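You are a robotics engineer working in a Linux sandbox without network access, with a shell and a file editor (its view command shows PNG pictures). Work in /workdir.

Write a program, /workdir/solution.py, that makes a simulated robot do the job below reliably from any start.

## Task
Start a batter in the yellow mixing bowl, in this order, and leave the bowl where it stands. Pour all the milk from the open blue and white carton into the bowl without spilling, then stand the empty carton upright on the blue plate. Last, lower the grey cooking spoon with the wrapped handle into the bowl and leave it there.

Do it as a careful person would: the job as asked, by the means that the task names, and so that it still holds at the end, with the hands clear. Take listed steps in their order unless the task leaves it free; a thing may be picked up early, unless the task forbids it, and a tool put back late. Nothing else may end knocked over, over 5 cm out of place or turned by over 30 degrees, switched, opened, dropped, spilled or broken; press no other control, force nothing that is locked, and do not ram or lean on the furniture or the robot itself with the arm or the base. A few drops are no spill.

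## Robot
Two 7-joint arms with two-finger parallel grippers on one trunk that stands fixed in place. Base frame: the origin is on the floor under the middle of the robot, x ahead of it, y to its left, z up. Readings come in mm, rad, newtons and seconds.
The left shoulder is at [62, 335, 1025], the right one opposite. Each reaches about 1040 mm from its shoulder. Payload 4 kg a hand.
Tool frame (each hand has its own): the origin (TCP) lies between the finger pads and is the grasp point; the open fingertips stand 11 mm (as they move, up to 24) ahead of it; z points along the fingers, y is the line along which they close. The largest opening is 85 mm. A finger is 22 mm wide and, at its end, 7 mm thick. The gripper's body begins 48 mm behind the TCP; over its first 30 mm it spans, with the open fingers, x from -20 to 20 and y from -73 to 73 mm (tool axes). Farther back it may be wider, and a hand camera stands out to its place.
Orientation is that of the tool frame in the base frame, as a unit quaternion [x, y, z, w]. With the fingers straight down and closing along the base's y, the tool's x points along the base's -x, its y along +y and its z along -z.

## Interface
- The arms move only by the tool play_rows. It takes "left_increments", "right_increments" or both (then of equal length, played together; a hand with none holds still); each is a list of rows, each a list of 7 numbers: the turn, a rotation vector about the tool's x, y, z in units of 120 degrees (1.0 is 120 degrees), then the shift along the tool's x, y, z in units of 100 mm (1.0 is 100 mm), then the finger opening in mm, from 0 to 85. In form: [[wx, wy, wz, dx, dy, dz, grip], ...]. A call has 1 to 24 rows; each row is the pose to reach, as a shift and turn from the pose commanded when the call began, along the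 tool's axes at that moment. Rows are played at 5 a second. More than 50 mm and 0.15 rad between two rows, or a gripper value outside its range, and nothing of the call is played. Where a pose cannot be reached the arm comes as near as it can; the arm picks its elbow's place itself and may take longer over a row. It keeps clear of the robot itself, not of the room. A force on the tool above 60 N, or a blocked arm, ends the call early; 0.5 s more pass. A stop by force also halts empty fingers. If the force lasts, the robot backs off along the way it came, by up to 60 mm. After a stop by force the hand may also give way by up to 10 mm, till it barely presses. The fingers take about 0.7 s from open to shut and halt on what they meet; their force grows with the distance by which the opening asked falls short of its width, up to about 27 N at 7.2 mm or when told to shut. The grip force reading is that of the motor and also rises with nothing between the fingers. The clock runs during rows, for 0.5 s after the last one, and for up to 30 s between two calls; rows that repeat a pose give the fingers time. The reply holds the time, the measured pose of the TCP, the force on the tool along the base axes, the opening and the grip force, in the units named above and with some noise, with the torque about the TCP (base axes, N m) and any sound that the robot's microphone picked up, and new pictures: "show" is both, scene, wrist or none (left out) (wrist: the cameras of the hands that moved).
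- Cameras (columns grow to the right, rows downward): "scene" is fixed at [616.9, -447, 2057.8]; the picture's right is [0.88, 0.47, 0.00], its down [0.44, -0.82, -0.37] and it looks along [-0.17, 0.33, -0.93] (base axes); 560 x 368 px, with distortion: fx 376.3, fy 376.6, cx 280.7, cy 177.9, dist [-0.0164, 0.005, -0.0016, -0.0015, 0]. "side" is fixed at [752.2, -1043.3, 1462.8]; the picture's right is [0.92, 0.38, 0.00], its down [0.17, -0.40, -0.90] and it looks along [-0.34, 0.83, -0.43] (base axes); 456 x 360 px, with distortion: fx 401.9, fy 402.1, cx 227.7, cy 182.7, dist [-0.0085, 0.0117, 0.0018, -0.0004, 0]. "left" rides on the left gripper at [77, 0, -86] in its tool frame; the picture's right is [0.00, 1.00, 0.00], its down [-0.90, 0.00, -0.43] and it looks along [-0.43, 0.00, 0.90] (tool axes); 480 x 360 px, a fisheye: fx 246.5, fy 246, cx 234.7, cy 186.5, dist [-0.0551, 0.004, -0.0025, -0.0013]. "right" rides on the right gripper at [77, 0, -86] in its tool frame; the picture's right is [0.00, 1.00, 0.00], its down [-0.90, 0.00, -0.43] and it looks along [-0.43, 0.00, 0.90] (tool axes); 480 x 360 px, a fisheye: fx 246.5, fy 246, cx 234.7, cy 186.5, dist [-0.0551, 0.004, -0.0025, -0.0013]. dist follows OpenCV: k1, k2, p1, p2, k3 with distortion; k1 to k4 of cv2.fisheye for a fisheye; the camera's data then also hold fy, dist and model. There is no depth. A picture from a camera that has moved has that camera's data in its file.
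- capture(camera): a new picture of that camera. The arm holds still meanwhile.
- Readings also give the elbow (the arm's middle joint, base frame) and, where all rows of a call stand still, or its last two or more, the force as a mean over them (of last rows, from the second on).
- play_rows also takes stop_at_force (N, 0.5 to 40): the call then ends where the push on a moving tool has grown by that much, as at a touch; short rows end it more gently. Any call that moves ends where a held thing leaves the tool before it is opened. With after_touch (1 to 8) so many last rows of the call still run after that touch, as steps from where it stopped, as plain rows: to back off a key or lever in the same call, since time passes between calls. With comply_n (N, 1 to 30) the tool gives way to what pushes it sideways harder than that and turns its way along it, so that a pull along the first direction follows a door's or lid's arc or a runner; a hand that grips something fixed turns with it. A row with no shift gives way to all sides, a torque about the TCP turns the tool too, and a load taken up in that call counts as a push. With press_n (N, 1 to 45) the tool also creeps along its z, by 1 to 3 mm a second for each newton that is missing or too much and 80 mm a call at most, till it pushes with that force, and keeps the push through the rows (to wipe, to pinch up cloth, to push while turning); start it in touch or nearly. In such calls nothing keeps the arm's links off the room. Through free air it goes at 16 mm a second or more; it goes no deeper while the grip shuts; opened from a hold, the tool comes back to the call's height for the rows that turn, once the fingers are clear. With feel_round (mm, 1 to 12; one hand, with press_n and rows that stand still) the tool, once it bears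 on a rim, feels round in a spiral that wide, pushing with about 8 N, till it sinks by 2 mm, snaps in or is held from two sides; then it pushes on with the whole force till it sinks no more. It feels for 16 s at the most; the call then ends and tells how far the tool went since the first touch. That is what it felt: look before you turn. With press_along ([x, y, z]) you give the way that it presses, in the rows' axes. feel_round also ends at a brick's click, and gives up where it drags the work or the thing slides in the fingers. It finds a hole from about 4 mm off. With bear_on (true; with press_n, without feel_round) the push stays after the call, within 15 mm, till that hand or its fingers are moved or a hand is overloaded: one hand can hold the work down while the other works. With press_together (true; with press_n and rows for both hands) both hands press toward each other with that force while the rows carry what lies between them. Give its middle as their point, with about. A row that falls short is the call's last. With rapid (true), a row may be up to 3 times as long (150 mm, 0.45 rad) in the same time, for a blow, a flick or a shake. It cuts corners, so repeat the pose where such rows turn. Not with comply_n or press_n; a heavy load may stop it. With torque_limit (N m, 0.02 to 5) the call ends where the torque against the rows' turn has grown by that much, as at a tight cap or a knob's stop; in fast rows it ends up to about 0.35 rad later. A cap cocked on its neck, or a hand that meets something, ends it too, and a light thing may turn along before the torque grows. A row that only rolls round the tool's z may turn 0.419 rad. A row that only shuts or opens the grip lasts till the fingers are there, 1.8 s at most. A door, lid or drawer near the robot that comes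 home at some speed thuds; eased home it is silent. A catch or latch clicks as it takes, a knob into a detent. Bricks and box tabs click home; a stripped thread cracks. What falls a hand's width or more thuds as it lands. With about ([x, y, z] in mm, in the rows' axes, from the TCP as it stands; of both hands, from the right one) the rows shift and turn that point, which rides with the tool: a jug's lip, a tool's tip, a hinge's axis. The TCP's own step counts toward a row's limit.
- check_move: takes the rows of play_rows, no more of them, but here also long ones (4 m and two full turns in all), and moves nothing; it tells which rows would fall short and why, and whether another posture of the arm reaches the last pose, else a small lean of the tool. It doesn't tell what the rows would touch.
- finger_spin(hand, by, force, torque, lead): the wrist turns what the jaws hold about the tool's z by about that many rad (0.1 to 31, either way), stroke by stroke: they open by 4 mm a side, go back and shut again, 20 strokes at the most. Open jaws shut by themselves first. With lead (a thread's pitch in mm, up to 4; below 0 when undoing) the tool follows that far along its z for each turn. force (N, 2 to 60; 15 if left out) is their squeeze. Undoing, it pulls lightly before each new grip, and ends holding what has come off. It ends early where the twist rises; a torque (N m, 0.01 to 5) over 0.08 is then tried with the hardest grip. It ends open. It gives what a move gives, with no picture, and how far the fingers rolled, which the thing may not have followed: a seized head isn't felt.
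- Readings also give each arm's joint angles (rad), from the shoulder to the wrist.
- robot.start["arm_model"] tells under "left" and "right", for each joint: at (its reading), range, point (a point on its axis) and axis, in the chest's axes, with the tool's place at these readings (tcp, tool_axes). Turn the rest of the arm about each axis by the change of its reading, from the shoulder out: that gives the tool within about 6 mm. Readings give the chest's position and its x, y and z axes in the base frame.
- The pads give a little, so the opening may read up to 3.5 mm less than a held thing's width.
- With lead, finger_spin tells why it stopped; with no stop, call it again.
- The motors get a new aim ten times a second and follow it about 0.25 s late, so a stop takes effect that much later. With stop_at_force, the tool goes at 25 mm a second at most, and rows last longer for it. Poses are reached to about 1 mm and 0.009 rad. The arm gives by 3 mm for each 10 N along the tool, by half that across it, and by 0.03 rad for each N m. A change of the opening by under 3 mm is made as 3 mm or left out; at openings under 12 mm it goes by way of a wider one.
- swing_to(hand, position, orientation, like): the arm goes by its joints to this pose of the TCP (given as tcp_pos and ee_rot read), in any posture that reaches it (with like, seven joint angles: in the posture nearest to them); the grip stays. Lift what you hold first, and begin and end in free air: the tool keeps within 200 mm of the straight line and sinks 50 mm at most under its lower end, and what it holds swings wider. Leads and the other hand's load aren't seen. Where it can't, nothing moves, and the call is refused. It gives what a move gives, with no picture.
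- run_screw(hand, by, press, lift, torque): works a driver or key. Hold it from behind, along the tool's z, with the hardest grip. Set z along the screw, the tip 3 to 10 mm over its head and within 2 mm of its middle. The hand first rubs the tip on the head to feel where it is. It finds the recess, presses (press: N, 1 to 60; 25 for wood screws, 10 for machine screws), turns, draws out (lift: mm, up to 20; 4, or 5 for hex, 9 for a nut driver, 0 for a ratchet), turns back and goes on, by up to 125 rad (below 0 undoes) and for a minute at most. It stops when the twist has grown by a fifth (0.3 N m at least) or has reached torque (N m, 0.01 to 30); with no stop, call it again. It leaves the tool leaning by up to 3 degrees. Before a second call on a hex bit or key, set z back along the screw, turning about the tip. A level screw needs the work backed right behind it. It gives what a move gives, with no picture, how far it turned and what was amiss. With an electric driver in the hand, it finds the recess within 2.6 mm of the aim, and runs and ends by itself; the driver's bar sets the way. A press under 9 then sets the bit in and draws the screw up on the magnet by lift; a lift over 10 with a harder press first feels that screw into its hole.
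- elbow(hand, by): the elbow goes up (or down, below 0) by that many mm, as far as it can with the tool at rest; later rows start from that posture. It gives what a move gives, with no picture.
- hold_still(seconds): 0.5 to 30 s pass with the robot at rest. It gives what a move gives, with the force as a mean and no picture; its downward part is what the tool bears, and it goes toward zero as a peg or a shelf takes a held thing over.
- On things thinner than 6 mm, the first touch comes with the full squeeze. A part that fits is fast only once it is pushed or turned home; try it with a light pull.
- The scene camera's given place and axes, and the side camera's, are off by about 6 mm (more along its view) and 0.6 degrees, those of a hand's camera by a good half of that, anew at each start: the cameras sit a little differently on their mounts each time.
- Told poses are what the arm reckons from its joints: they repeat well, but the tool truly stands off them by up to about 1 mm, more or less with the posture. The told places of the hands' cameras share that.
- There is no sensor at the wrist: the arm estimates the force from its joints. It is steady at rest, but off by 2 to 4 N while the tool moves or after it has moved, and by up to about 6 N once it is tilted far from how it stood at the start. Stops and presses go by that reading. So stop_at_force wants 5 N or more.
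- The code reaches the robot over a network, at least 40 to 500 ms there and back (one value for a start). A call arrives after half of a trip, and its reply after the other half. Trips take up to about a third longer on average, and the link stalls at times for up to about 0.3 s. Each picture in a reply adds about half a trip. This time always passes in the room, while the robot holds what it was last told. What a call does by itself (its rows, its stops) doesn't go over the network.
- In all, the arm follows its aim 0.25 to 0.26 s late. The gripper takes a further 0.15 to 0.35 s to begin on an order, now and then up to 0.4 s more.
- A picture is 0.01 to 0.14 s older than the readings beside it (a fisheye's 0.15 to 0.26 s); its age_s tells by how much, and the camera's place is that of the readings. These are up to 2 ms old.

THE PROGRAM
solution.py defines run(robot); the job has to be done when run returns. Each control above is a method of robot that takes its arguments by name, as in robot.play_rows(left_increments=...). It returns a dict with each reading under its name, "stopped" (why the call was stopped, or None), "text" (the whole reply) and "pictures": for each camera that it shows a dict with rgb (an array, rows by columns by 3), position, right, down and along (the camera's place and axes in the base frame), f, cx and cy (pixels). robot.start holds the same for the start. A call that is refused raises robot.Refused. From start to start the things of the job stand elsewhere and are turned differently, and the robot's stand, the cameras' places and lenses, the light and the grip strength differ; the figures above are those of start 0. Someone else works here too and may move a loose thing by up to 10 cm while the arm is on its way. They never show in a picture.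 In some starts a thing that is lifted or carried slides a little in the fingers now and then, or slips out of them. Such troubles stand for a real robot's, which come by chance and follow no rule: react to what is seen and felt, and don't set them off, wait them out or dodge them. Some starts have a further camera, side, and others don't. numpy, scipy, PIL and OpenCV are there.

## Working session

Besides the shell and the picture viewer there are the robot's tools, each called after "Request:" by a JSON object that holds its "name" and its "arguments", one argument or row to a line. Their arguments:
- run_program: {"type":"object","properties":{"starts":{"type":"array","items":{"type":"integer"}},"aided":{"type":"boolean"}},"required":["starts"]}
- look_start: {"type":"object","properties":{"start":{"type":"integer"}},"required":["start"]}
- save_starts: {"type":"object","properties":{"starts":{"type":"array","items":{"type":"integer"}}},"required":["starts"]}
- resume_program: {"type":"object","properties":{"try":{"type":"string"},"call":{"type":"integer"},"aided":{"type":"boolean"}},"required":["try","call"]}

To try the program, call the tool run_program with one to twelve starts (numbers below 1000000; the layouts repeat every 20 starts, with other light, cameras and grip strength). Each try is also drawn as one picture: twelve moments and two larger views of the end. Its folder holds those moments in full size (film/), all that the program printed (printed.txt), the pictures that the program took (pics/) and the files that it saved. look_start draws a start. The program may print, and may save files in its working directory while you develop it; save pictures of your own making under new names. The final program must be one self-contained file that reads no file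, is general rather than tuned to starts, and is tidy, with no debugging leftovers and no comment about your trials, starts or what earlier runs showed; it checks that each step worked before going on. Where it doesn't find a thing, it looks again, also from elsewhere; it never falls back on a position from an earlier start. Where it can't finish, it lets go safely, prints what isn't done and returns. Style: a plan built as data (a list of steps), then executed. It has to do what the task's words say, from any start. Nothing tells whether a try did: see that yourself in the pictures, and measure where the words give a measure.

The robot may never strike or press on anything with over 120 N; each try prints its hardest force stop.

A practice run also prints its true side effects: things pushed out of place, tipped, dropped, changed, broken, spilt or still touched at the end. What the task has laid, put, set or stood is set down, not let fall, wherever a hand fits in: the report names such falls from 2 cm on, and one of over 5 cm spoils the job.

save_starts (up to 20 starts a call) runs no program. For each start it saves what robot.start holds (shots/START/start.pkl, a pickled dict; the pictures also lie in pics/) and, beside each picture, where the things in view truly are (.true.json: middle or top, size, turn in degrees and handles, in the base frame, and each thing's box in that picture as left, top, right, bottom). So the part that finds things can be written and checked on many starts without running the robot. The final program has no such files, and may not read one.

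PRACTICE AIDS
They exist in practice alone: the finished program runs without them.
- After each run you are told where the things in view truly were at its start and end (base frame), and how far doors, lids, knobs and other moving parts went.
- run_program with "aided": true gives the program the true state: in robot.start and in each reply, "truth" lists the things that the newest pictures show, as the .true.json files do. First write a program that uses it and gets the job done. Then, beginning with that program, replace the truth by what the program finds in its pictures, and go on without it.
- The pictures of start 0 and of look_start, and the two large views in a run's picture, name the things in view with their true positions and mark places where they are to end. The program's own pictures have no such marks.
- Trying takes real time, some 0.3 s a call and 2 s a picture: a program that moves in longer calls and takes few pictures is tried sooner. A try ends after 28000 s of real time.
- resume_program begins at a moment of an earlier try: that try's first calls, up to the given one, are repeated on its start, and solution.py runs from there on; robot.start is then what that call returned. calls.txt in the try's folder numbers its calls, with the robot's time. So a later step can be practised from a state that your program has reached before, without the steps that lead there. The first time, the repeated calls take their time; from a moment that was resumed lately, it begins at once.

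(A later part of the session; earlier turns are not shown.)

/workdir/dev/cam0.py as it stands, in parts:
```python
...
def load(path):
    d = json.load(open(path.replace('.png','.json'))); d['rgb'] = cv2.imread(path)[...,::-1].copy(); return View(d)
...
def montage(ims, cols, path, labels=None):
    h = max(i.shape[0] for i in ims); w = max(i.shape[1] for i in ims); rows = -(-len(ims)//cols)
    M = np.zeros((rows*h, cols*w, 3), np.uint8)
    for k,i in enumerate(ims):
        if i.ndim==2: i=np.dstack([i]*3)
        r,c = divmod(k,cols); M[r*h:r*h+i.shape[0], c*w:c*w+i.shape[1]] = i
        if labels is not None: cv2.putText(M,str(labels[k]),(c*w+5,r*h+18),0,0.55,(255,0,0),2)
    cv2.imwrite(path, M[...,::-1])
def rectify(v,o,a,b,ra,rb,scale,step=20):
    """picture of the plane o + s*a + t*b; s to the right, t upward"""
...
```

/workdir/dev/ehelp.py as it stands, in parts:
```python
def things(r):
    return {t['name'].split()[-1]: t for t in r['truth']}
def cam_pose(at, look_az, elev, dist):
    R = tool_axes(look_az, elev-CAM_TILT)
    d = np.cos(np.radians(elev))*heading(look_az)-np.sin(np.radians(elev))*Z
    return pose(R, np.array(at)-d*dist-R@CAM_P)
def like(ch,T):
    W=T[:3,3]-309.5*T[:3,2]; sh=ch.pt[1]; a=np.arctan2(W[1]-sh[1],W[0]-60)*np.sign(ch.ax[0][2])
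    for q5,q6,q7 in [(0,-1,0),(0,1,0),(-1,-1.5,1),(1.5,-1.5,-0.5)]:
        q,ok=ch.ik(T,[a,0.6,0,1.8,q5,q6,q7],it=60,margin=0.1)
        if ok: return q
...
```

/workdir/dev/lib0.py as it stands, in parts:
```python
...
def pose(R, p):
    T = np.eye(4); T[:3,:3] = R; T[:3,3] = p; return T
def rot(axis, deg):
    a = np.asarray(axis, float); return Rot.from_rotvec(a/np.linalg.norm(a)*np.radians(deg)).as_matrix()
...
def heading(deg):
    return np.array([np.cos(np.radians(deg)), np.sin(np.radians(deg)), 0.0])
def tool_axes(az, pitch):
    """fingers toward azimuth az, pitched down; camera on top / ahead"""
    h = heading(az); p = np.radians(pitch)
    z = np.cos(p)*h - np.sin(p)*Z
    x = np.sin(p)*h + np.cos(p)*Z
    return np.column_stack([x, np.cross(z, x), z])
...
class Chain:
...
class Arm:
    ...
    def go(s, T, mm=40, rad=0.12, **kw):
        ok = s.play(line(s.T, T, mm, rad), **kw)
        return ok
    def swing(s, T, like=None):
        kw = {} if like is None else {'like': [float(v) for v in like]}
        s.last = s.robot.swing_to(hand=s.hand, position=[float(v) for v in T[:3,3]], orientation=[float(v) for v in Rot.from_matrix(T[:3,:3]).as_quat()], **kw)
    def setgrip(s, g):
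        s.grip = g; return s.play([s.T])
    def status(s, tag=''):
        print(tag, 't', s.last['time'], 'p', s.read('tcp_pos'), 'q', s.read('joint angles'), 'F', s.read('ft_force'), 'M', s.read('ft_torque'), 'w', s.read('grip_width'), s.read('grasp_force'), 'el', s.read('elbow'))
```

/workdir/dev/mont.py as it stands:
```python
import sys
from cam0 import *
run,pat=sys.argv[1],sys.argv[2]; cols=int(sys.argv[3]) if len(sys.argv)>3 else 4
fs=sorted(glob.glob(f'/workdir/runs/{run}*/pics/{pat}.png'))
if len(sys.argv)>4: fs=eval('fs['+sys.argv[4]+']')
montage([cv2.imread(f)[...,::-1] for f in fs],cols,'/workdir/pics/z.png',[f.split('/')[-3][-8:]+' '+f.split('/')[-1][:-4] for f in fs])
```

View /workdir/pics/z.png

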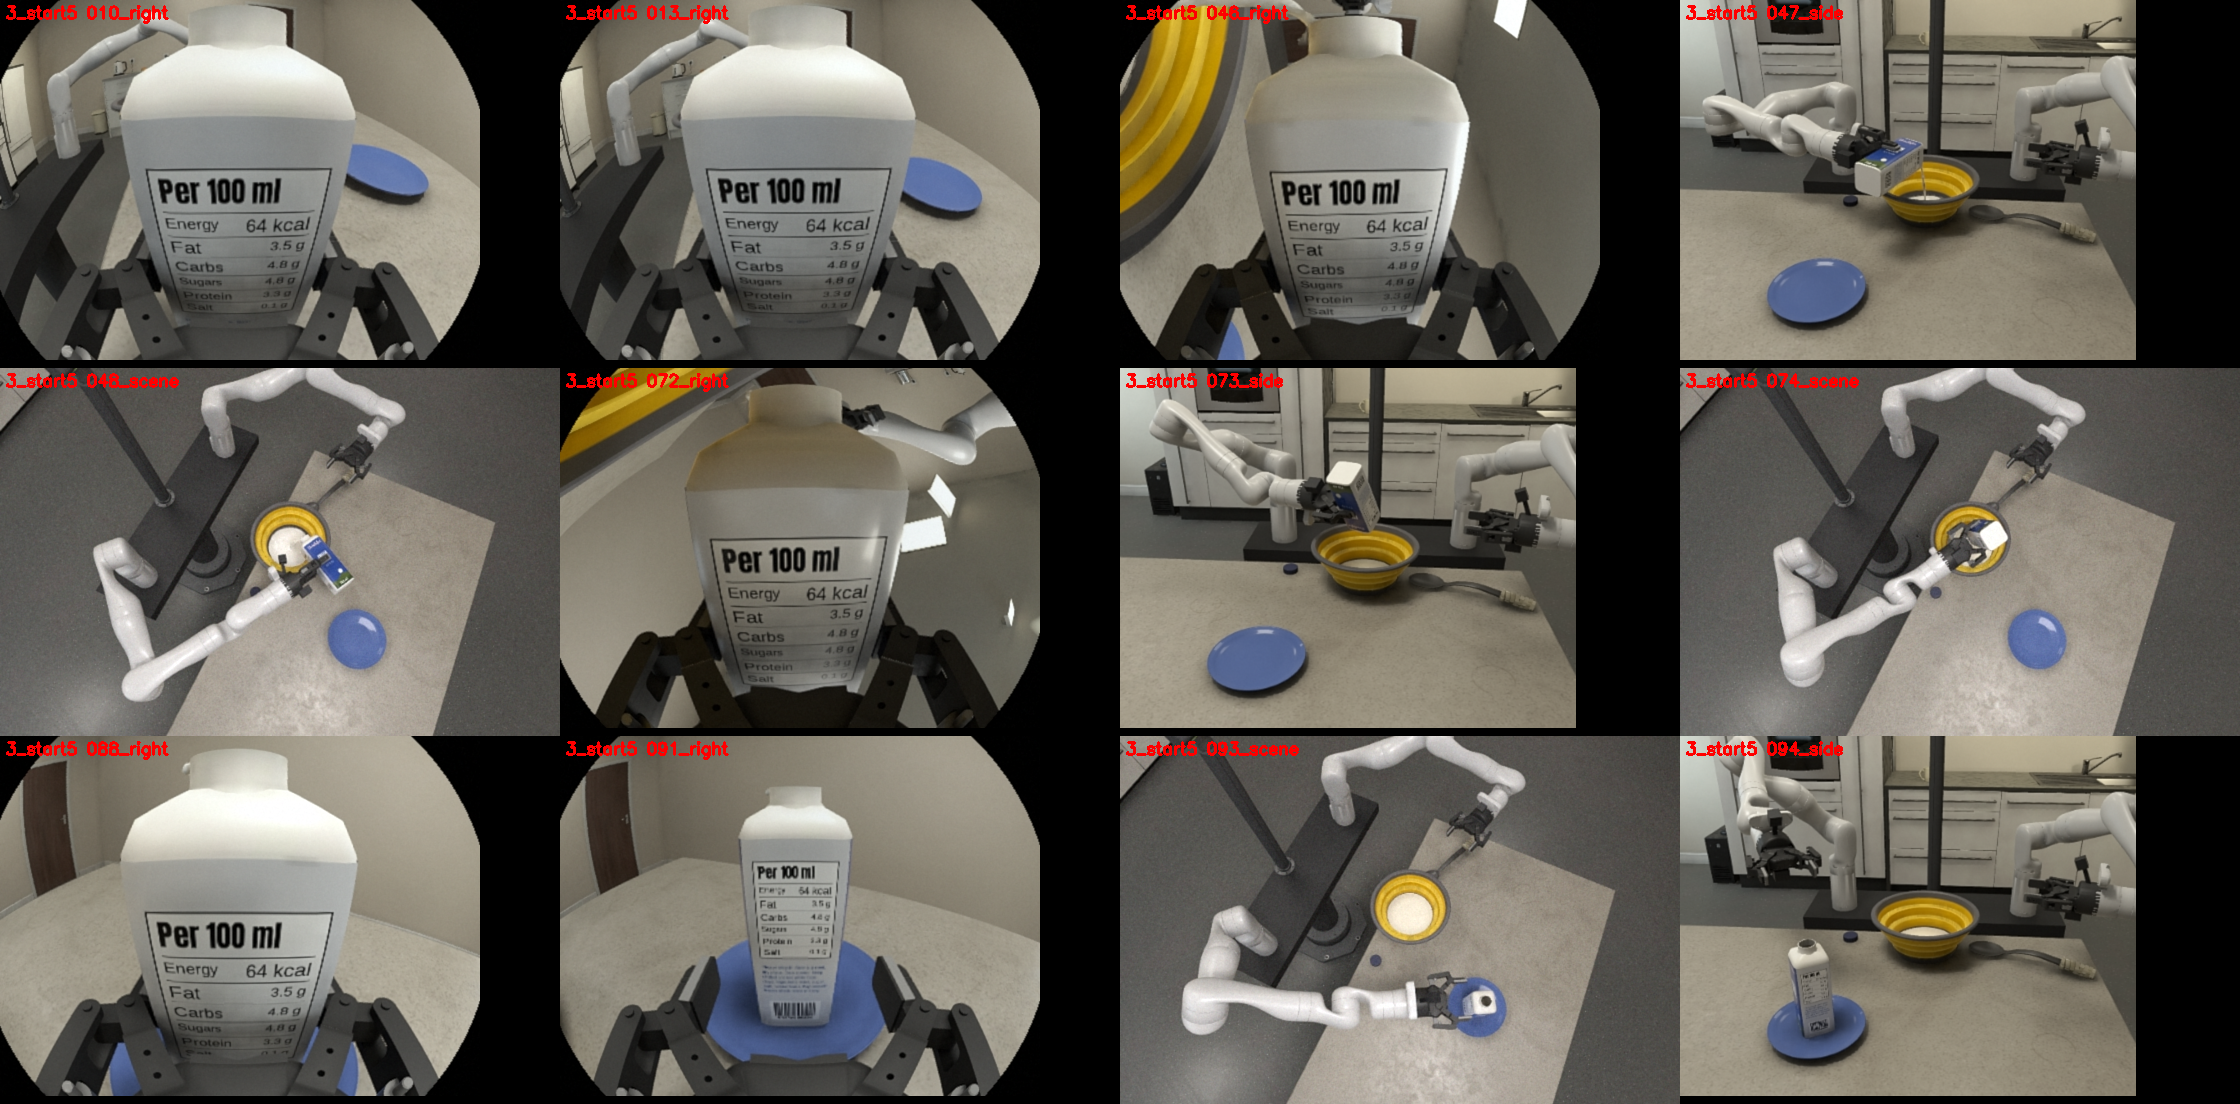

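```bash
cd /workdir/dev; sed -i 's/for q5,q6,q7 in \[(0,-1,0),(0,1,0),(-1,-1.5,1),(1.5,-1.5,-0.5)\]/for q5,q6,q7 in ([(0,1,0)] if T[2,2]<-0.85 else [])+[(1.5,-1.5,-0.5),(0,-1,0),(2.2,-1.7,-0.8),(-1,-1.5,1),(0,1,0)]/' ehelp.py; cat > e3.py <<'E'
def up(d): return pose(np.eye(3),[0,0,d])
def run(robot):
    th = things(robot.start)
    R = Arm(robot,'right'); L = Arm(robot,'left')
    cr, cl = Chain(robot.start,'right'), Chain(robot.start,'left')
    b = np.array(th['bowl']['centre'])
    # spoon first
    s = np.array(th['spoon']['centre']); sy = th['spoon']['yaw']
    S = pose(rot(Z,sy),[s[0],s[1],850]); G = pose(tool_axes(0,80),[-112,0,25])
    T = cam_pose(np.r_[b[:2],980]+[0,60,0],20,15,420); T=cam_pose([b[0],b[1]+100,990],55,20,380)
    R.swing(T,like(cr,T)); R.status('R')
    L.swing(up(150)@S@G,like(cl,up(150)@S@G)); L.status('L'); robot.capture(camera='left')
    L.grip=65; L.go(up(50)@S@G); robot.capture(camera='left'); L.go(S@G,mm=5,stop_at_force=8); L.status('at'); 
    L.setgrip(0); L.status('grip'); robot.capture(camera='left')
    S1 = up(15)@S@pose(np.eye(3),[-45,0,0])
    L.go(up(8)@S@G,mm=4); L.go(S1@G,mm=10); L.go(up(150)@S1@G,mm=20); L.status('lift')
    r=robot.capture(camera='left'); print(things(r).get('spoon'), (L.T@np.linalg.inv(G))[:3,3]); robot.capture(camera='right')
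    tip=np.array([158,0,3.])
    def sp(az,pitch,r,z):
        Rm=rot(Z,az)@rot(Y,pitch)
        return pose(Rm,np.r_[b[:2],z]+heading(az)*r-Rm@tip)@G
    az=-90
    L.go(sp(az,10,40,1020),mm=25); L.status('over')
    L.go(sp(az,33,50,900),mm=15); L.status('in')
    r=robot.capture(camera='right'); print(things(r).get('spoon'))
    L.go(sp(az,33,58,865),mm=6); L.status('in')
    for p in [33,31,29,27,25]:
        L.go(sp(az,p,60,860),mm=4); L.status(f'p {p}')
        r=robot.capture(camera='left'); print(things(r).get('spoon'), (L.T@np.linalg.inv(G))[:3,3])
    robot.capture(camera='right')
    L.setgrip(65); L.status('open'); r=robot.capture(camera='left'); print(things(r).get('spoon'))
    L.go(L.T@pose(np.eye(3),[0,0,-120]),mm=15); r=robot.capture(camera='left'); print(things(r).get('spoon'))
    robot.capture(camera='right'); robot.capture(camera='scene'); robot.capture(camera='side')
    L.go(up(100)@L.T)
    # carton tolerance
    ct = th['carton']
    first=True
    for dy,daz,depth in [(0,0,-12),(4,0,-12),(-6,0,-12),(0,-10,-12),(0,20,-12),(0,-30,-12),(0,45,-12),(9,0,-12)]:
        c = np.array(ct['centre']); yaw=ct['yaw']
        az = min([yaw+daz+90*k for k in range(-4,5)], key=lambda a: abs(a-25))
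        C = pose(rot(Z,az),[c[0],c[1],850]); Gc = pose(tool_axes(0,8),[depth,dy,95])
        pre = C@pose(np.eye(3),[-60,0,0])@Gc
        if first: R.go(up(200)@R.T); R.swing(up(200)@pre,like(cr,up(200)@pre)); first=False
        R.go(pre); R.go(C@Gc,mm=6); R.status(f'test {dy} {daz} az {az}')
        r=robot.capture(camera='right'); print('   before',ct['centre'],ct['yaw'],' entered',things(r)['carton'])
        R.setgrip(0); R.status('   shut')
        r=robot.capture(camera='right'); print('   shut',things(r)['carton'])
        R.setgrip(85); R.go(pre,mm=10); ct=things(robot.capture(camera='right'))['carton']
E
cat lib0.py ehelp.py e3.py > ../solution.py
```

```text
(no output)
```

Request:
{"name": "run_program", "arguments": {
  "starts": [3],
  "aided": true
}}

```text
start 3: the program crashed; ended at 0 s after 1 calls; force stops 0; side effects: none; picture: runs/004_start3/film.png
truly, at the start (base frame, mm): blue milk carton middle [830.0, -247.0, 948.0], turned -36.0 degrees; yellow mixing bowl middle [538.0, -11.0, 906.0], turned 90.0 degrees; side plate middle [847.0, 8.0, 860.0], turned -39.0 degrees; grey cooking spoon middle [588.0, 258.0, 868.0], turned -112.0 degrees; carton cap middle [500.0, -220.0, 857.0], turned 90.0 degrees
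truly, at the end (base frame, mm): blue milk carton middle [830.0, -247.0, 948.0], turned -36.0 degrees; yellow mixing bowl middle [538.0, -11.0, 906.0], turned 90.0 degrees; side plate middle [847.0, 8.0, 860.0], turned -39.0 degrees; grey cooking spoon middle [588.0, 258.0, 868.0], turned -112.0 degrees; carton cap middle [500.0, -220.0, 857.0], turned 90.0 degrees
Traceback (most recent call last):
  File "solution.py", line 123, in run
    R.swing(T,like(cr,T)); R.status('R')
    ~~~~~~~^^^^^^^^^^^^^^
  File "solution.py", line 81, in swing
    s.last = s.robot.swing_to(hand=s.hand, position=[float(v) for v in T[:3,3]], orientation=[float(v) for v in Rot.from_matrix(T[:3,:3]).as_quat()], **kw)
             ~~~~~~~~~~~~~~~~^^^^^^^^^^^^^^^^^^^^^^^^^^^^^^^^^^^^^^^^^^^^^^^^^^^^^^^^^^^^^^^^^^^^^^^^^^^^^^^^^^^^^^^^^^^^^^^^^^^^^^^^^^^^^^^^^^^^^^^^^^^^^^
Refused: it found no way there; nothing moved
```

```bash
cd /workdir/dev; sed -i 's/T=cam_pose(\[b\[0\],b\[1\]+100,990\],55,20,380)/T=cam_pose([b[0],b[1]+100,980],105,30,360)/' e3.py; cat lib0.py ehelp.py e3.py > ../solution.py
```

```text
(no output)
```

Request:
{"name": "run_program", "arguments": {
  "starts": [3],
  "aided": true
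}}

```text
start 3: the program ran to its end; ended at 124 s after 102 calls; force stops 0; side effects: yellow bowl was pushed out of place; picture: runs/005_start3/film.png
truly, at the start (base frame, mm): blue milk carton middle [830.0, -247.0, 948.0], turned -36.0 degrees; yellow mixing bowl middle [538.0, -11.0, 906.0], turned 90.0 degrees; side plate middle [847.0, 8.0, 860.0], turned -39.0 degrees; grey cooking spoon middle [588.0, 258.0, 868.0], turned -112.0 degrees; carton cap middle [500.0, -220.0, 857.0], turned 90.0 degrees
truly, at the end (base frame, mm): blue milk carton middle [877.0, -204.0, 948.0], turned -45.0 degrees; yellow mixing bowl middle [559.0, 64.0, 906.0], turned 92.0 degrees; side plate middle [847.0, 8.0, 860.0], turned -39.0 degrees; grey cooking spoon middle [592.0, 215.0, 945.0], turned -76.0 degrees; carton cap middle [500.0, -220.0, 857.0], turned 90.0 degrees; left shallow island drawer middle [682.0, 60.0, 720.0], slid to 0.0 (shut 0.0, open 430.0); middle shallow island drawer middle [682.0, -586.0, 720.0], slid to 0.0 (shut 0.0, open 430.0)
truly, parts that move: left shallow island drawer slides from 0 (shut) to 430 (open) mm: 0 at the start, 0 to 0 on the way, 0 at the end; middle shallow island drawer slides from 0 (shut) to 430 (open) mm: 0 at the start, 0 to 0 on the way, 0 at the end
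t': 0, 'foot_top_z': [850.0, 1047.0]}
   shut t 90.6 p [845.5, -239.3, 945.2] q [-0.25, 1.159, 0.01, 1.119, 1.424, -1.199, -0.864] F [0.6, 1.3, 1.2] M [0.36, -0.18, -0.13] w 74.5 35.7 el [431.9, -430.9, 1193.1]
   shut {'name': 'blue milk carton', 'centre': [860.0, -229.0, 948.0], 'size': [74.0, 74.0, 197.0], 'yaw': -63.0, 'tilt': 0, 'foot_top_z': [850.0, 1047.0]}
test 0 -30 az -3.0 t 99.2 p [847.8, -227.1, 946.3] q [0.194, 0.967, -0.07, 1.677, -0.351, -0.977, 0.215] F [1.2, -0.5, 2.3] M [0.32, 0.3, -0.15] w 85.0 0.0 el [401.1, -269.1, 1263.9]
   before [860.0, -229.0, 948.0] -63.0  entered {'name': 'blue milk carton', 'centre': [860.0, -229.0, 948.0], 'size': [74.0, 74.0, 197.0], 'yaw': -63.0, 'tilt': 0, 'foot_top_z': [850.0, 1047.0]}
   shut t 100.9 p [847.9, -226.3, 947.6] q [0.195, 0.969, -0.07, 1.677, -0.351, -0.984, 0.211] F [1.2, 1.6, 3.7] M [0.56, 0.18, -0.27] w 74.5 36.0 el [400.7, -267.9, 1263.1]
   shut {'name': 'blue milk carton', 'centre': [865.0, -223.0, 950.0], 'size': [74.0, 74.0, 197.0], 'yaw': -65.0, 'tilt': 2, 'foot_top_z': [850.0, 1050.0]}
test 0 45 az -20.0 t 108.0 p [849.7, -221.3, 944.6] q [0.367, 1.033, -0.061, 1.48, -0.916, -1.037, 0.538] F [1.5, 0.0, 1.4] M [0.38, 0.17, -0.23] w 85.0 0.0 el [399.0, -206.0, 1241.0]
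   before [861.0, -225.0, 948.0] -65.0  entered {'name': 'blue milk carton', 'centre': [861.0, -225.0, 948.0], 'size': [74.0, 74.0, 197.0], 'yaw': -65.0, 'tilt': 0, 'foot_top_z': [850.0, 1047.0]}
   shut t 109.9 p [849.5, -220.7, 944.8] q [0.367, 1.031, -0.061, 1.484, -0.911, -1.035, 0.531] F [0.6, 1.1, 1.1] M [0.41, 0.18, -0.14] w 81.5 34.5 el [399.0, -206.0, 1241.0]
   shut {'name': 'blue milk carton', 'centre': [862.0, -226.0, 949.0], 'size': [74.0, 74.0, 197.0], 'yaw': -66.0, 'tilt': 0, 'foot_top_z': [850.0, 1047.0]}
test 9 0 az 25.0 t 118.3 p [847.6, -223.8, 945.7] q [-0.087, 0.988, -0.066, 1.623, 0.592, -0.951, -0.241] F [2.4, -0.6, 2.4] M [0.23, 0.19, -0.21] w 85.0 0.1 el [409.1, -365.9, 1257.0]
   before [862.0, -226.0, 948.0] -65.0  entered {'name': 'blue milk carton', 'centre': [870.0, -216.0, 949.0], 'size': [74.0, 74.0, 197.0], 'yaw': -51.0, 'tilt': 0, 'foot_top_z': [850.0, 1047.0]}
   shut t 120.5 p [847.2, -223.1, 945.6] q [-0.086, 0.986, -0.068, 1.627, 0.583, -0.951, -0.237] F [0.9, 0.4, 1.7] M [0.11, 0.09, -0.16] w 63.3 33.5 el [409.1, -365.9, 1257.0]
   shut {'name': 'blue milk carton', 'centre': [878.0, -204.0, 949.0], 'size': [74.0, 74.0, 197.0], 'yaw': -45.0, 'tilt': 0, 'foot_top_z': [850.0, 1047.0]}
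```

```bash
cd /workdir/dev; cat > pr.sh <<'E'
grep -v '^left_\|^right_\|^chest' ../runs/$1*/printed.txt | sed "s/np.float64//g; s/el \[.*//; s/.name.: .[a-z ]*., //; s/'size': \[[^]]*\], //"
E
sh pr.sh 005; python3 mont.py 005 '0*' 4 4:20
```

```text
R t 13.0 p [597.8, -135.5, 1076.4] q [-0.171, 0.993, -0.009, 1.089, 1.868, -1.897, -0.991] F [1.7, 1.9, 0.0] M [0.19, -0.42, 0.23] w 85.0 0.1 
L t 16.0 p [630.4, 362.2, 1025.0] q [-0.349, 0.792, -0.559, 0.846, 0.218, 1.639, 1.885] F [0.3, 1.7, -1.3] M [-0.42, -0.14, -0.05] w 85.0 0.0 
at t 19.9 p [629.9, 362.0, 874.8] q [-0.384, 0.894, -0.531, 1.154, 0.257, 1.25, 1.878] F [0.4, 2.8, -0.3] M [-0.56, -0.06, -0.05] w 65.1 0.1 
grip t 21.2 p [629.9, 361.6, 874.9] q [-0.382, 0.888, -0.529, 1.164, 0.26, 1.239, 1.874] F [1.3, 1.7, -0.2] M [-0.28, 0.1, -0.14] w 35.7 35.5 
lift t 26.2 p [646.5, 403.4, 1040.9] q [-0.353, 0.86, -0.529, 0.641, 0.237, 1.773, 1.977] F [-0.4, 1.5, -0.6] M [-0.31, -0.02, -0.29] w 35.7 36.2 
{'centre': [604.0, 300.0, 1034.0], 'yaw': -112.0, 'tilt': 8, 'foot_top_z': [1008.0, 1060.0]} [ 604.05163249  299.7882847  1015.76539141]
over t 28.9 p [538.1, 211.0, 1088.5] q [-0.024, 0.48, -0.473, 1.147, 0.209, 1.56, 1.168] F [-0.6, 3.0, -1.5] M [-0.31, -0.1, -0.13] w 35.7 36.0 
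in t 30.5 p [538.5, 153.5, 1065.1] q [0.398, 0.661, -0.354, 0.974, 0.536, 1.791, 0.913] F [-0.3, 1.5, -0.9] M [-0.12, -0.01, -0.01] w 35.7 36.0 
{'centre': [539.0, 63.0, 998.0], 'yaw': -90.0, 'tilt': 33, 'foot_top_z': [891.0, 1105.0]}
in t 32.3 p [537.4, 145.3, 1030.3] q [0.398, 0.681, -0.358, 1.049, 0.525, 1.707, 0.866] F [-2.7, 3.5, 0.2] M [-0.53, -0.26, -0.03] w 35.7 36.6 
p 33 t 33.3 p [538.5, 144.2, 1025.5] q [0.398, 0.686, -0.356, 1.056, 0.525, 1.696, 0.86] F [-1.5, 2.9, 1.1] M [-0.4, -0.17, 0.1] w 35.7 36.5 
{'centre': [538.0, 54.0, 959.0], 'yaw': -90.0, 'tilt': 33, 'foot_top_z': [853.0, 1065.0]} [538.5         63.43325837 943.97863197]
p 31 t 34.5 p [537.7, 148.7, 1018.1] q [0.372, 0.672, -0.365, 1.098, 0.51, 1.653, 0.862] F [-0.9, 1.7, 0.9] M [-0.2, -0.09, 0.02] w 35.7 35.7 
{'centre': [537.0, 57.0, 954.0], 'yaw': -90.0, 'tilt': 32, 'foot_top_z': [851.0, 1057.0]} [537.47516762  66.18815933 938.34571735]
p 29 t 35.8 p [537.9, 154.0, 1010.0] q [0.33, 0.653, -0.377, 1.147, 0.483, 1.593, 0.866] F [0.0, 2.2, -0.3] M [-0.11, -0.01, 0.14] w 35.7 36.3 
{'centre': [538.0, 59.0, 950.0], 'yaw': -90.0, 'tilt': 29, 'foot_top_z': [853.0, 1047.0]} [538.31278858  68.01057431 934.00889344]
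p 27 t 37.0 p [537.9, 159.6, 1002.7] q [0.295, 0.635, -0.387, 1.196, 0.468, 1.538, 0.881] F [-2.1, 3.0, -1.2] M [-0.27, -0.33, 0.02] w 35.7 35.6 
{'centre': [537.0, 63.0, 946.0], 'yaw': -90.0, 'tilt': 27, 'foot_top_z': [853.0, 1039.0]} [537.73439493  71.149052   929.5877413 ]
p 25 t 38.3 p [538.0, 164.4, 994.3] q [0.258, 0.627, -0.398, 1.23, 0.442, 1.492, 0.892] F [-0.7, 1.8, -1.3] M [-0.28, -0.04, -0.04] w 35.7 35.8 
{'centre': [538.0, 66.0, 941.0], 'yaw': -90.0, 'tilt': 25, 'foot_top_z': [852.0, 1029.0]} [538.19989052  73.30473047 924.5102306 ]
open t 39.8 p [538.1, 164.6, 994.2] q [0.257, 0.627, -0.398, 1.23, 0.442, 1.491, 0.892] F [-0.3, 1.8, -0.7] M [-0.3, 0.01, -0.02] w 65.1 0.0 
{'centre': [554.0, 136.0, 954.0], 'yaw': -89.0, 'tilt': 34, 'foot_top_z': [850.0, 1059.0]}
{'centre': [572.0, 141.0, 945.0], 'yaw': -89.0, 'tilt': 32, 'foot_top_z': [841.0, 1049.0]}
test 0 0 az 54.0 t 52.6 p [822.9, -256.2, 945.6] q [-0.29, 1.131, 0.005, 1.196, 1.44, -1.237, -0.817] F [1.4, 0.7, 0.2] M [0.48, -0.22, -0.03] w 85.0 0.1 
   before [830.0, -247.0, 948.0] -36.0  entered {'centre': [830.0, -247.0, 948.0], 'yaw': -36.0, 'tilt': 0, 'foot_top_z': [850.0, 1047.0]}
   shut t 54.5 p [822.5, -256.7, 945.8] q [-0.291, 1.129, 0.005, 1.197, 1.44, -1.237, -0.815] F [1.1, 0.8, 0.4] M [0.52, -0.16, -0.08] w 72.4 35.4 
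   shut {'centre': [830.0, -247.0, 948.0], 'yaw': -36.0, 'tilt': 0, 'foot_top_z': [850.0, 1047.0]}
test 4 0 az 54.0 t 60.9 p [819.9, -254.4, 944.3] q [-0.279, 1.122, 0.023, 1.216, 1.422, -1.243, -0.813] F [1.0, 0.7, 0.4] M [0.37, -0.2, -0.14] w 85.0 0.0 
   before [830.0, -247.0, 948.0] -36.0  entered {'centre': [830.0, -247.0, 948.0], 'yaw': -36.0, 'tilt': 0, 'foot_top_z': [850.0, 1047.0]}
   shut t 63.0 p [820.1, -255.1, 944.9] q [-0.279, 1.121, 0.023, 1.218, 1.422, -1.243, -0.813] F [0.7, -0.6, 0.2] M [0.37, -0.17, -0.2] w 72.4 34.4 
   shut {'centre': [829.0, -243.0, 949.0], 'yaw': -36.0, 'tilt': 0, 'foot_top_z': [850.0, 1047.0]}
test -6 0 az 54.0 t 69.4 p [826.6, -256.0, 945.4] q [-0.281, 1.136, 0.019, 1.183, 1.428, -1.241, -0.822] F [-0.7, 1.9, 2.0] M [0.17, -0.12, -0.09] w 85.0 0.1 
   before [829.0, -243.0, 948.0] -36.0  entered {'centre': [838.0, -237.0, 949.0], 'yaw': -49.0, 'tilt': 0, 'foot_top_z': [850.0, 1047.0]}
   shut t 71.4 p [827.0, -257.4, 946.0] q [-0.283, 1.138, 0.019, 1.176, 1.433, -1.244, -0.827] F [0.6, -0.1, 2.6] M [0.32, -0.35, -0.39] w 62.6 34.2 
   shut {'centre': [852.0, -231.0, 949.0], 'yaw': -57.0, 'tilt': 1, 'foot_top_z': [850.0, 1048.0]}
test 0 -10 az 24.0 t 79.2 p [840.9, -235.7, 944.8] q [-0.148, 0.983, -0.136, 1.651, 0.592, -0.939, -0.183] F [0.2, 0.7, 1.9] M [0.24, 0.17, -0.28] w 85.0 0.0 
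   before [852.0, -232.0, 948.0] -56.0  entered {'centre': [852.0, -232.0, 948.0], 'yaw': -56.0, 'tilt': 0, 'foot_top_z': [850.0, 1047.0]}
   shut t 81.1 p [841.3, -236.7, 945.2] q [-0.145, 0.981, -0.133, 1.653, 0.586, -0.939, -0.176] F [0.8, 0.3, 1.8] M [0.11, 0.14, -0.35] w 72.4 34.8 
   shut {'centre': [853.0, -228.0, 949.0], 'yaw': -56.0, 'tilt': 0, 'foot_top_z': [850.0, 1047.0]}
test 0 20 az 54.0 t 88.8 p [845.6, -238.3, 945.5] q [-0.248, 1.157, 0.01, 1.119, 1.424, -1.197, -0.864] F [-1.1, 1.7, 2.1] M [0.17, -0.17, -0.18] w 85.0 0.2 
   before [852.0, -229.0, 948.0] -56.0  entered {'centre': [854.0, -227.0, 949.0], 'yaw': -61.0, 'tilt': 0, 'foot_top_z': [850.0, 1047.0]}
   shut t 90.6 p [845.5, -239.3, 945.2] q [-0.25, 1.159, 0.01, 1.119, 1.424, -1.199, -0.864] F [0.6, 1.3, 1.2] M [0.36, -0.18, -0.13] w 74.5 35.7 
   shut {'centre': [860.0, -229.0, 948.0], 'yaw': -63.0, 'tilt': 0, 'foot_top_z': [850.0, 1047.0]}
test 0 -30 az -3.0 t 99.2 p [847.8, -227.1, 946.3] q [0.194, 0.967, -0.07, 1.677, -0.351, -0.977, 0.215] F [1.2, -0.5, 2.3] M [0.32, 0.3, -0.15] w 85.0 0.0 
   before [860.0, -229.0, 948.0] -63.0  entered {'centre': [860.0, -229.0, 948.0], 'yaw': -63.0, 'tilt': 0, 'foot_top_z': [850.0, 1047.0]}
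   shut t 100.9 p [847.9, -226.3, 947.6] q [0.195, 0.969, -0.07, 1.677, -0.351, -0.984, 0.211] F [1.2, 1.6, 3.7] M [0.56, 0.18, -0.27] w 74.5 36.0 
   shut {'centre': [865.0, -223.0, 950.0], 'yaw': -65.0, 'tilt': 2, 'foot_top_z': [850.0, 1050.0]}
test 0 45 az -20.0 t 108.0 p [849.7, -221.3, 944.6] q [0.367, 1.033, -0.061, 1.48, -0.916, -1.037, 0.538] F [1.5, 0.0, 1.4] M [0.38, 0.17, -0.23] w 85.0 0.0 
   before [861.0, -225.0, 948.0] -65.0  entered {'centre': [861.0, -225.0, 948.0], 'yaw': -65.0, 'tilt': 0, 'foot_top_z': [850.0, 1047.0]}
   shut t 109.9 p [849.5, -220.7, 944.8] q [0.367, 1.031, -0.061, 1.484, -0.911, -1.035, 0.531] F [0.6, 1.1, 1.1] M [0.41, 0.18, -0.14] w 81.5 34.5 
   shut {'centre': [862.0, -226.0, 949.0], 'yaw': -66.0, 'tilt': 0, 'foot_top_z': [850.0, 1047.0]}
test 9 0 az 25.0 t 118.3 p [847.6, -223.8, 945.7] q [-0.087, 0.988, -0.066, 1.623, 0.592, -0.951, -0.241] F [2.4, -0.6, 2.4] M [0.23, 0.19, -0.21] w 85.0 0.1 
   before [862.0, -226.0, 948.0] -65.0  entered {'centre': [870.0, -216.0, 949.0], 'yaw': -51.0, 'tilt': 0, 'foot_top_z': [850.0, 1047.0]}
   shut t 120.5 p [847.2, -223.1, 945.6] q [-0.086, 0.986, -0.068, 1.627, 0.583, -0.951, -0.237] F [0.9, 0.4, 1.7] M [0.11, 0.09, -0.16] w 63.3 33.5 
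   shut {'centre': [878.0, -204.0, 949.0], 'yaw': -45.0, 'tilt': 0, 'foot_top_z': [850.0, 1047.0]}
```

View /workdir/pics/z.png

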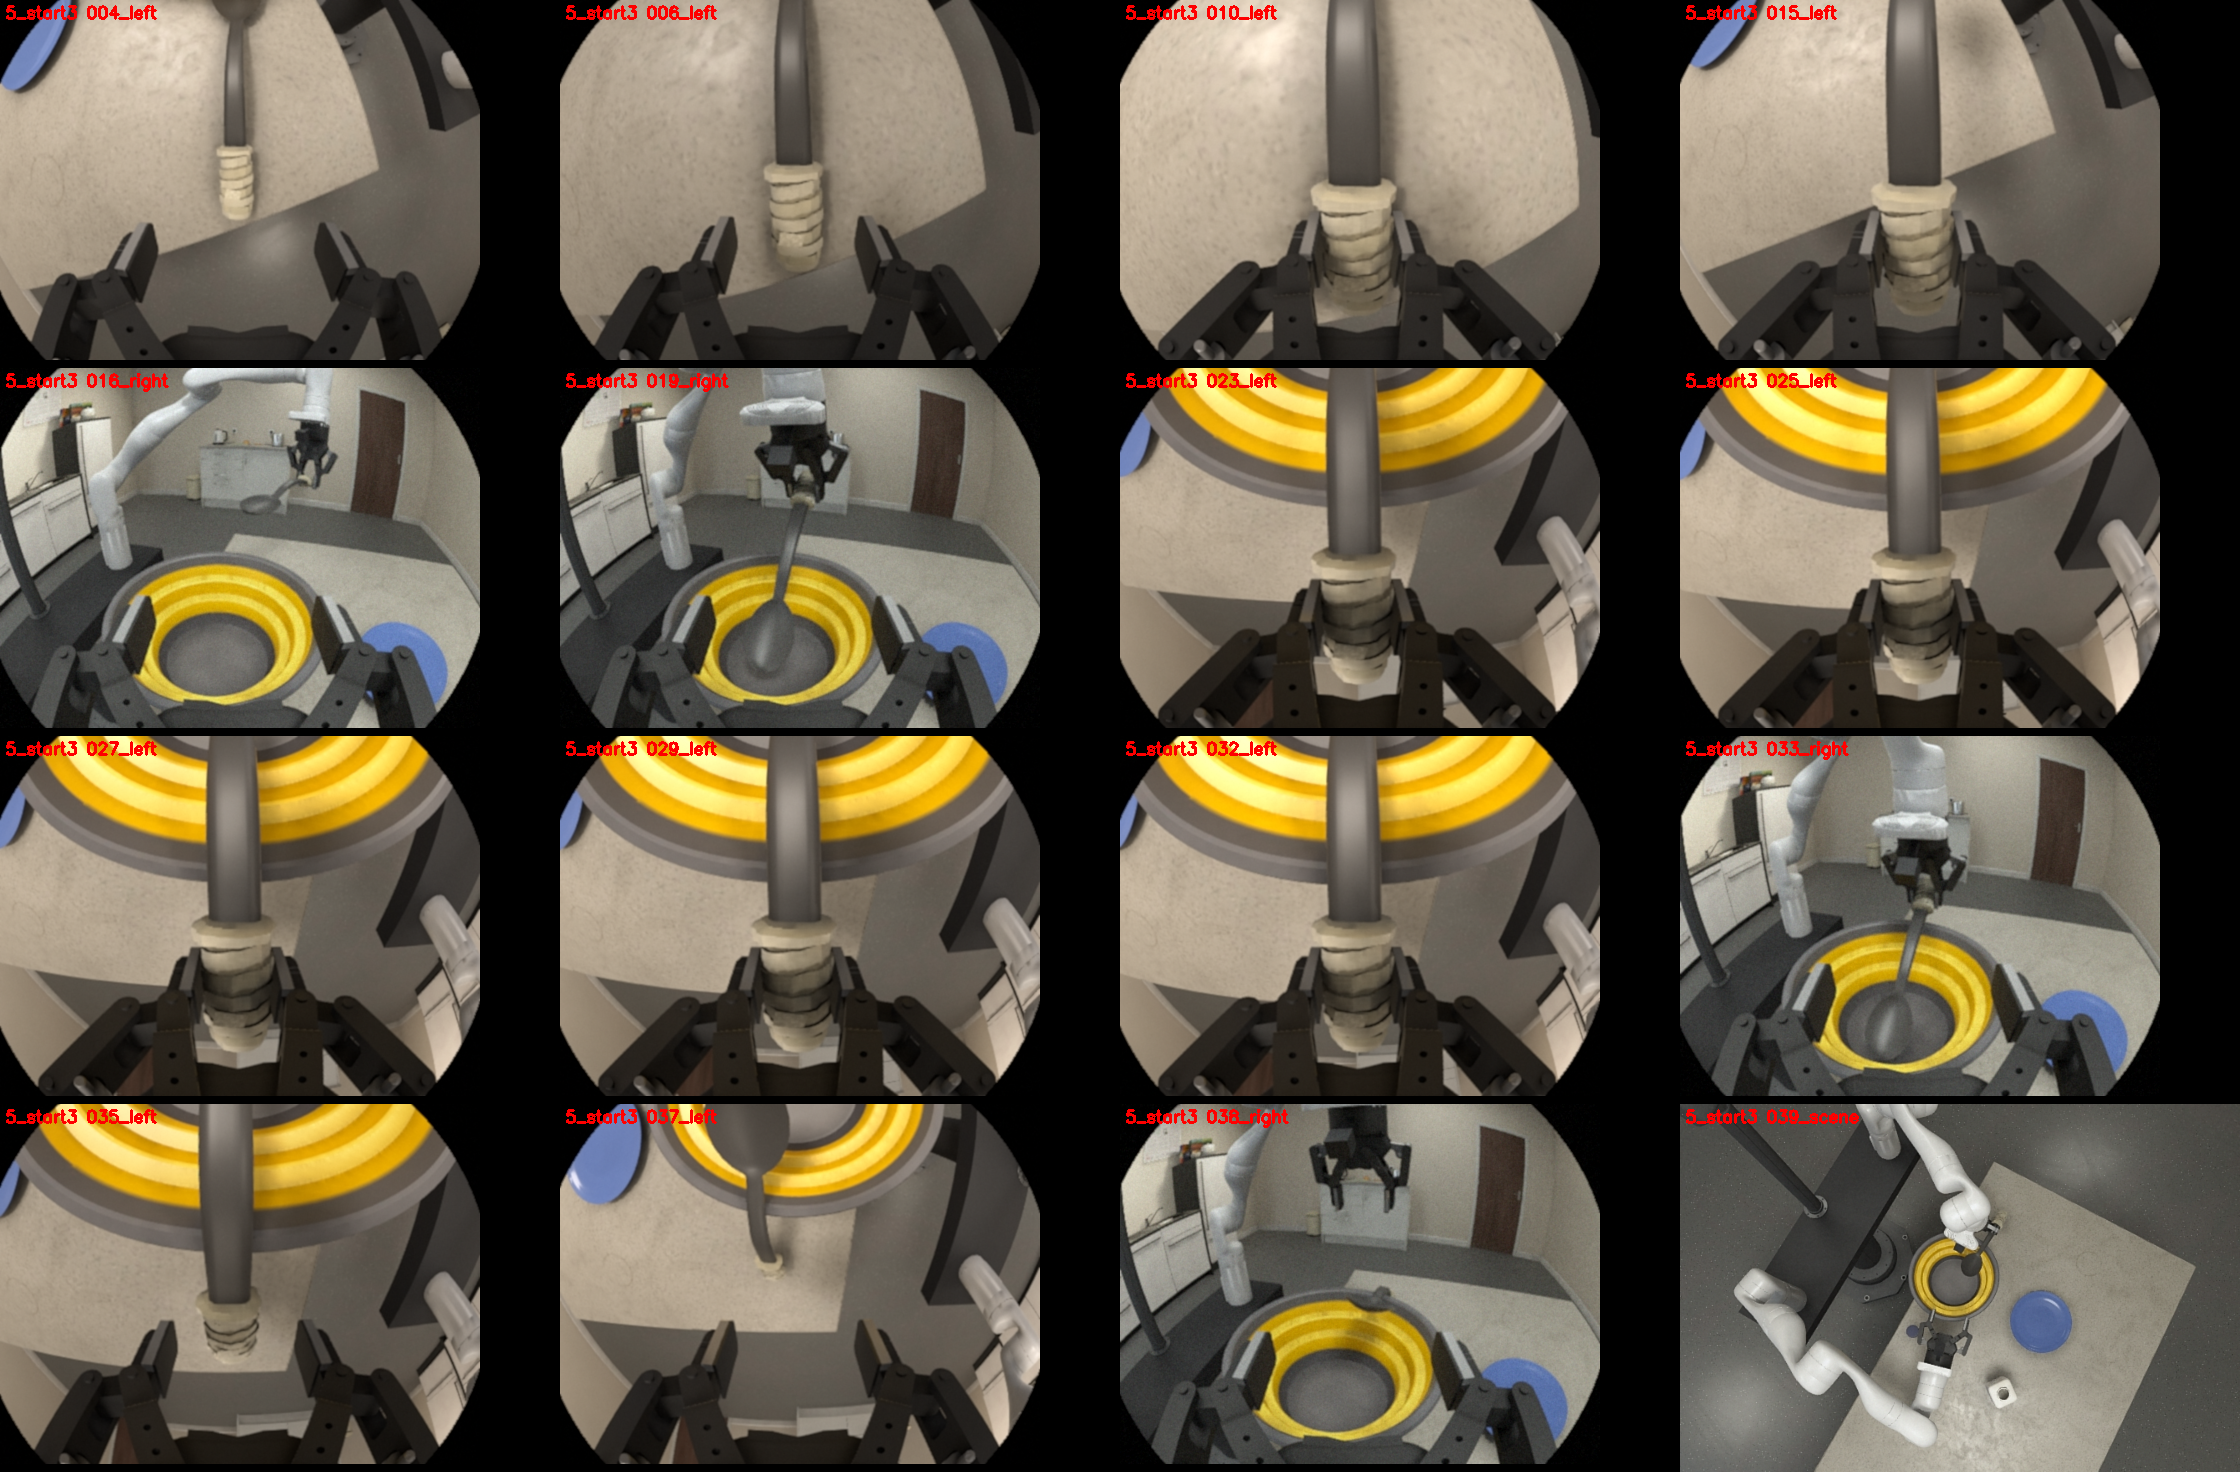

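View /workdir/runs/005_start3/film.png

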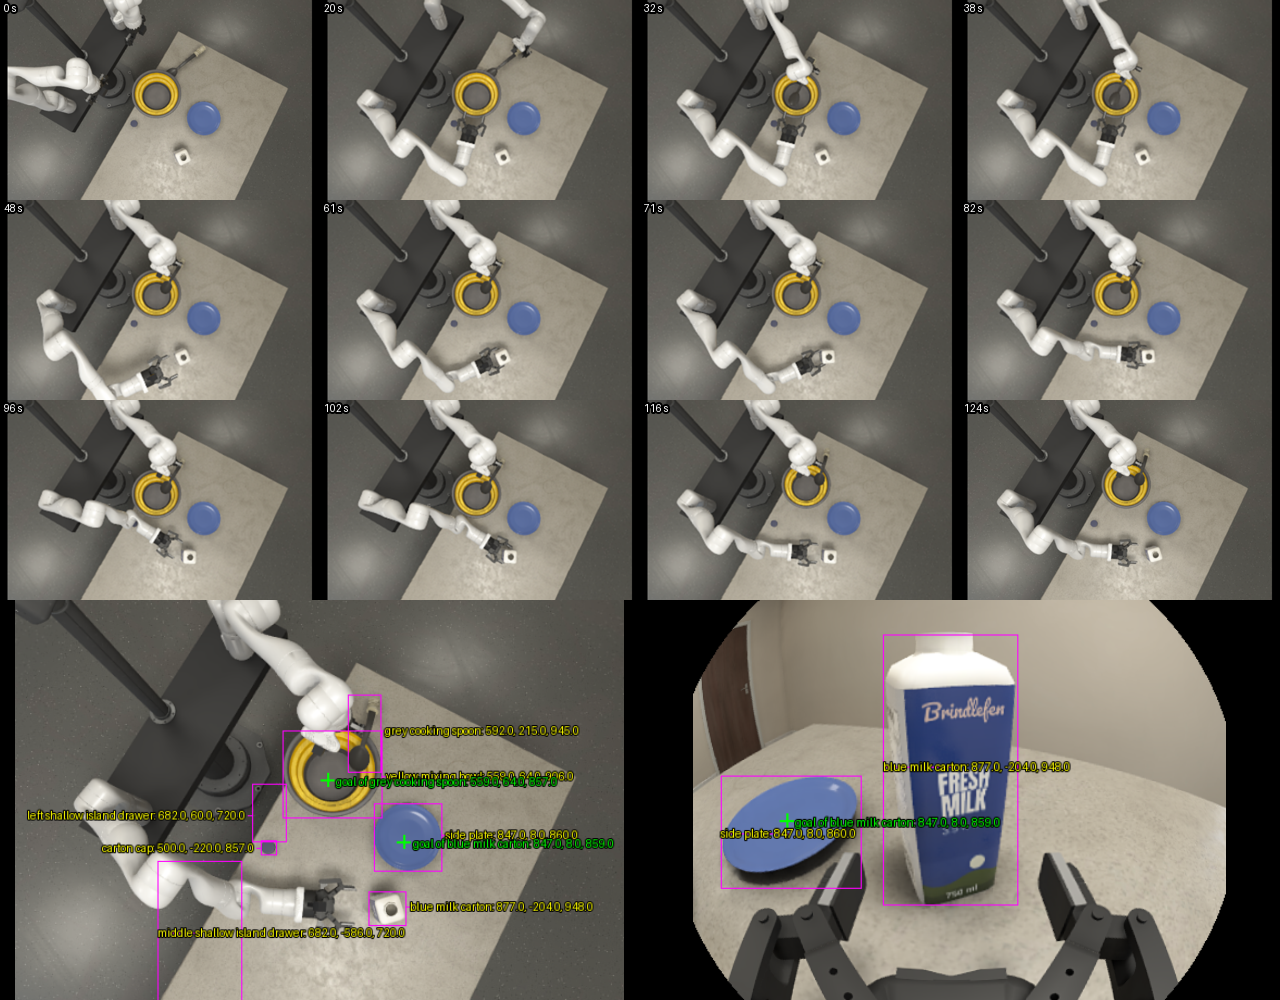

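```bash
cd /workdir/dev; cat > t3.py <<'E'
from cam0 import *
from lib0 import heading,Z
ims=[]
b=np.array([538,-11,850.])
for f,az in [('002_start5/pics/038_left',None),('003_start5/pics/019_left',None),('005_start3/pics/016_right',None)]:
    v=load('../runs/'+f+'.png'); d=b-v.o; az=np.degrees(np.arctan2(d[1],d[0])); print(v.o,az)
    ims.append(rectify(v,b,heading(az-90),Z,(-160,160),(-30,150),5,10))
montage(ims,1,'../pics/z.png')
# inner profile by ray intersection between two views
import numpy as np
v1=load('../runs/002_start5/pics/036_left.png'); v2=load('../runs/002_start5/pics/038_left.png')
print(v1.o,v2.o)
rs=np.arange(40,150,0.5); zs=np.arange(120,-5,-0.5)
out=[]
for v in [v1,v2,load('../runs/005_start3/pics/016_right.png')]:
    d=b-v.o; az=np.degrees(np.arctan2(d[1],d[0])) if v is not v1 else -60
    out.append(rectify(v,b,heading(az),Z,(40,150),(-5,125),6,10))
montage(out,3,'../pics/z2.png')
E
python3 t3.py
```

```text
[ 443.8  155.1 1231.6] -60.44120372435537
[ 627.2  322.6 1134.2] -104.96989366956437
[ 618.9 -213.1 1159.6] 111.81607188802262
[ 538.5   -8.9 1285.1] [ 443.8  155.1 1231.6]
```

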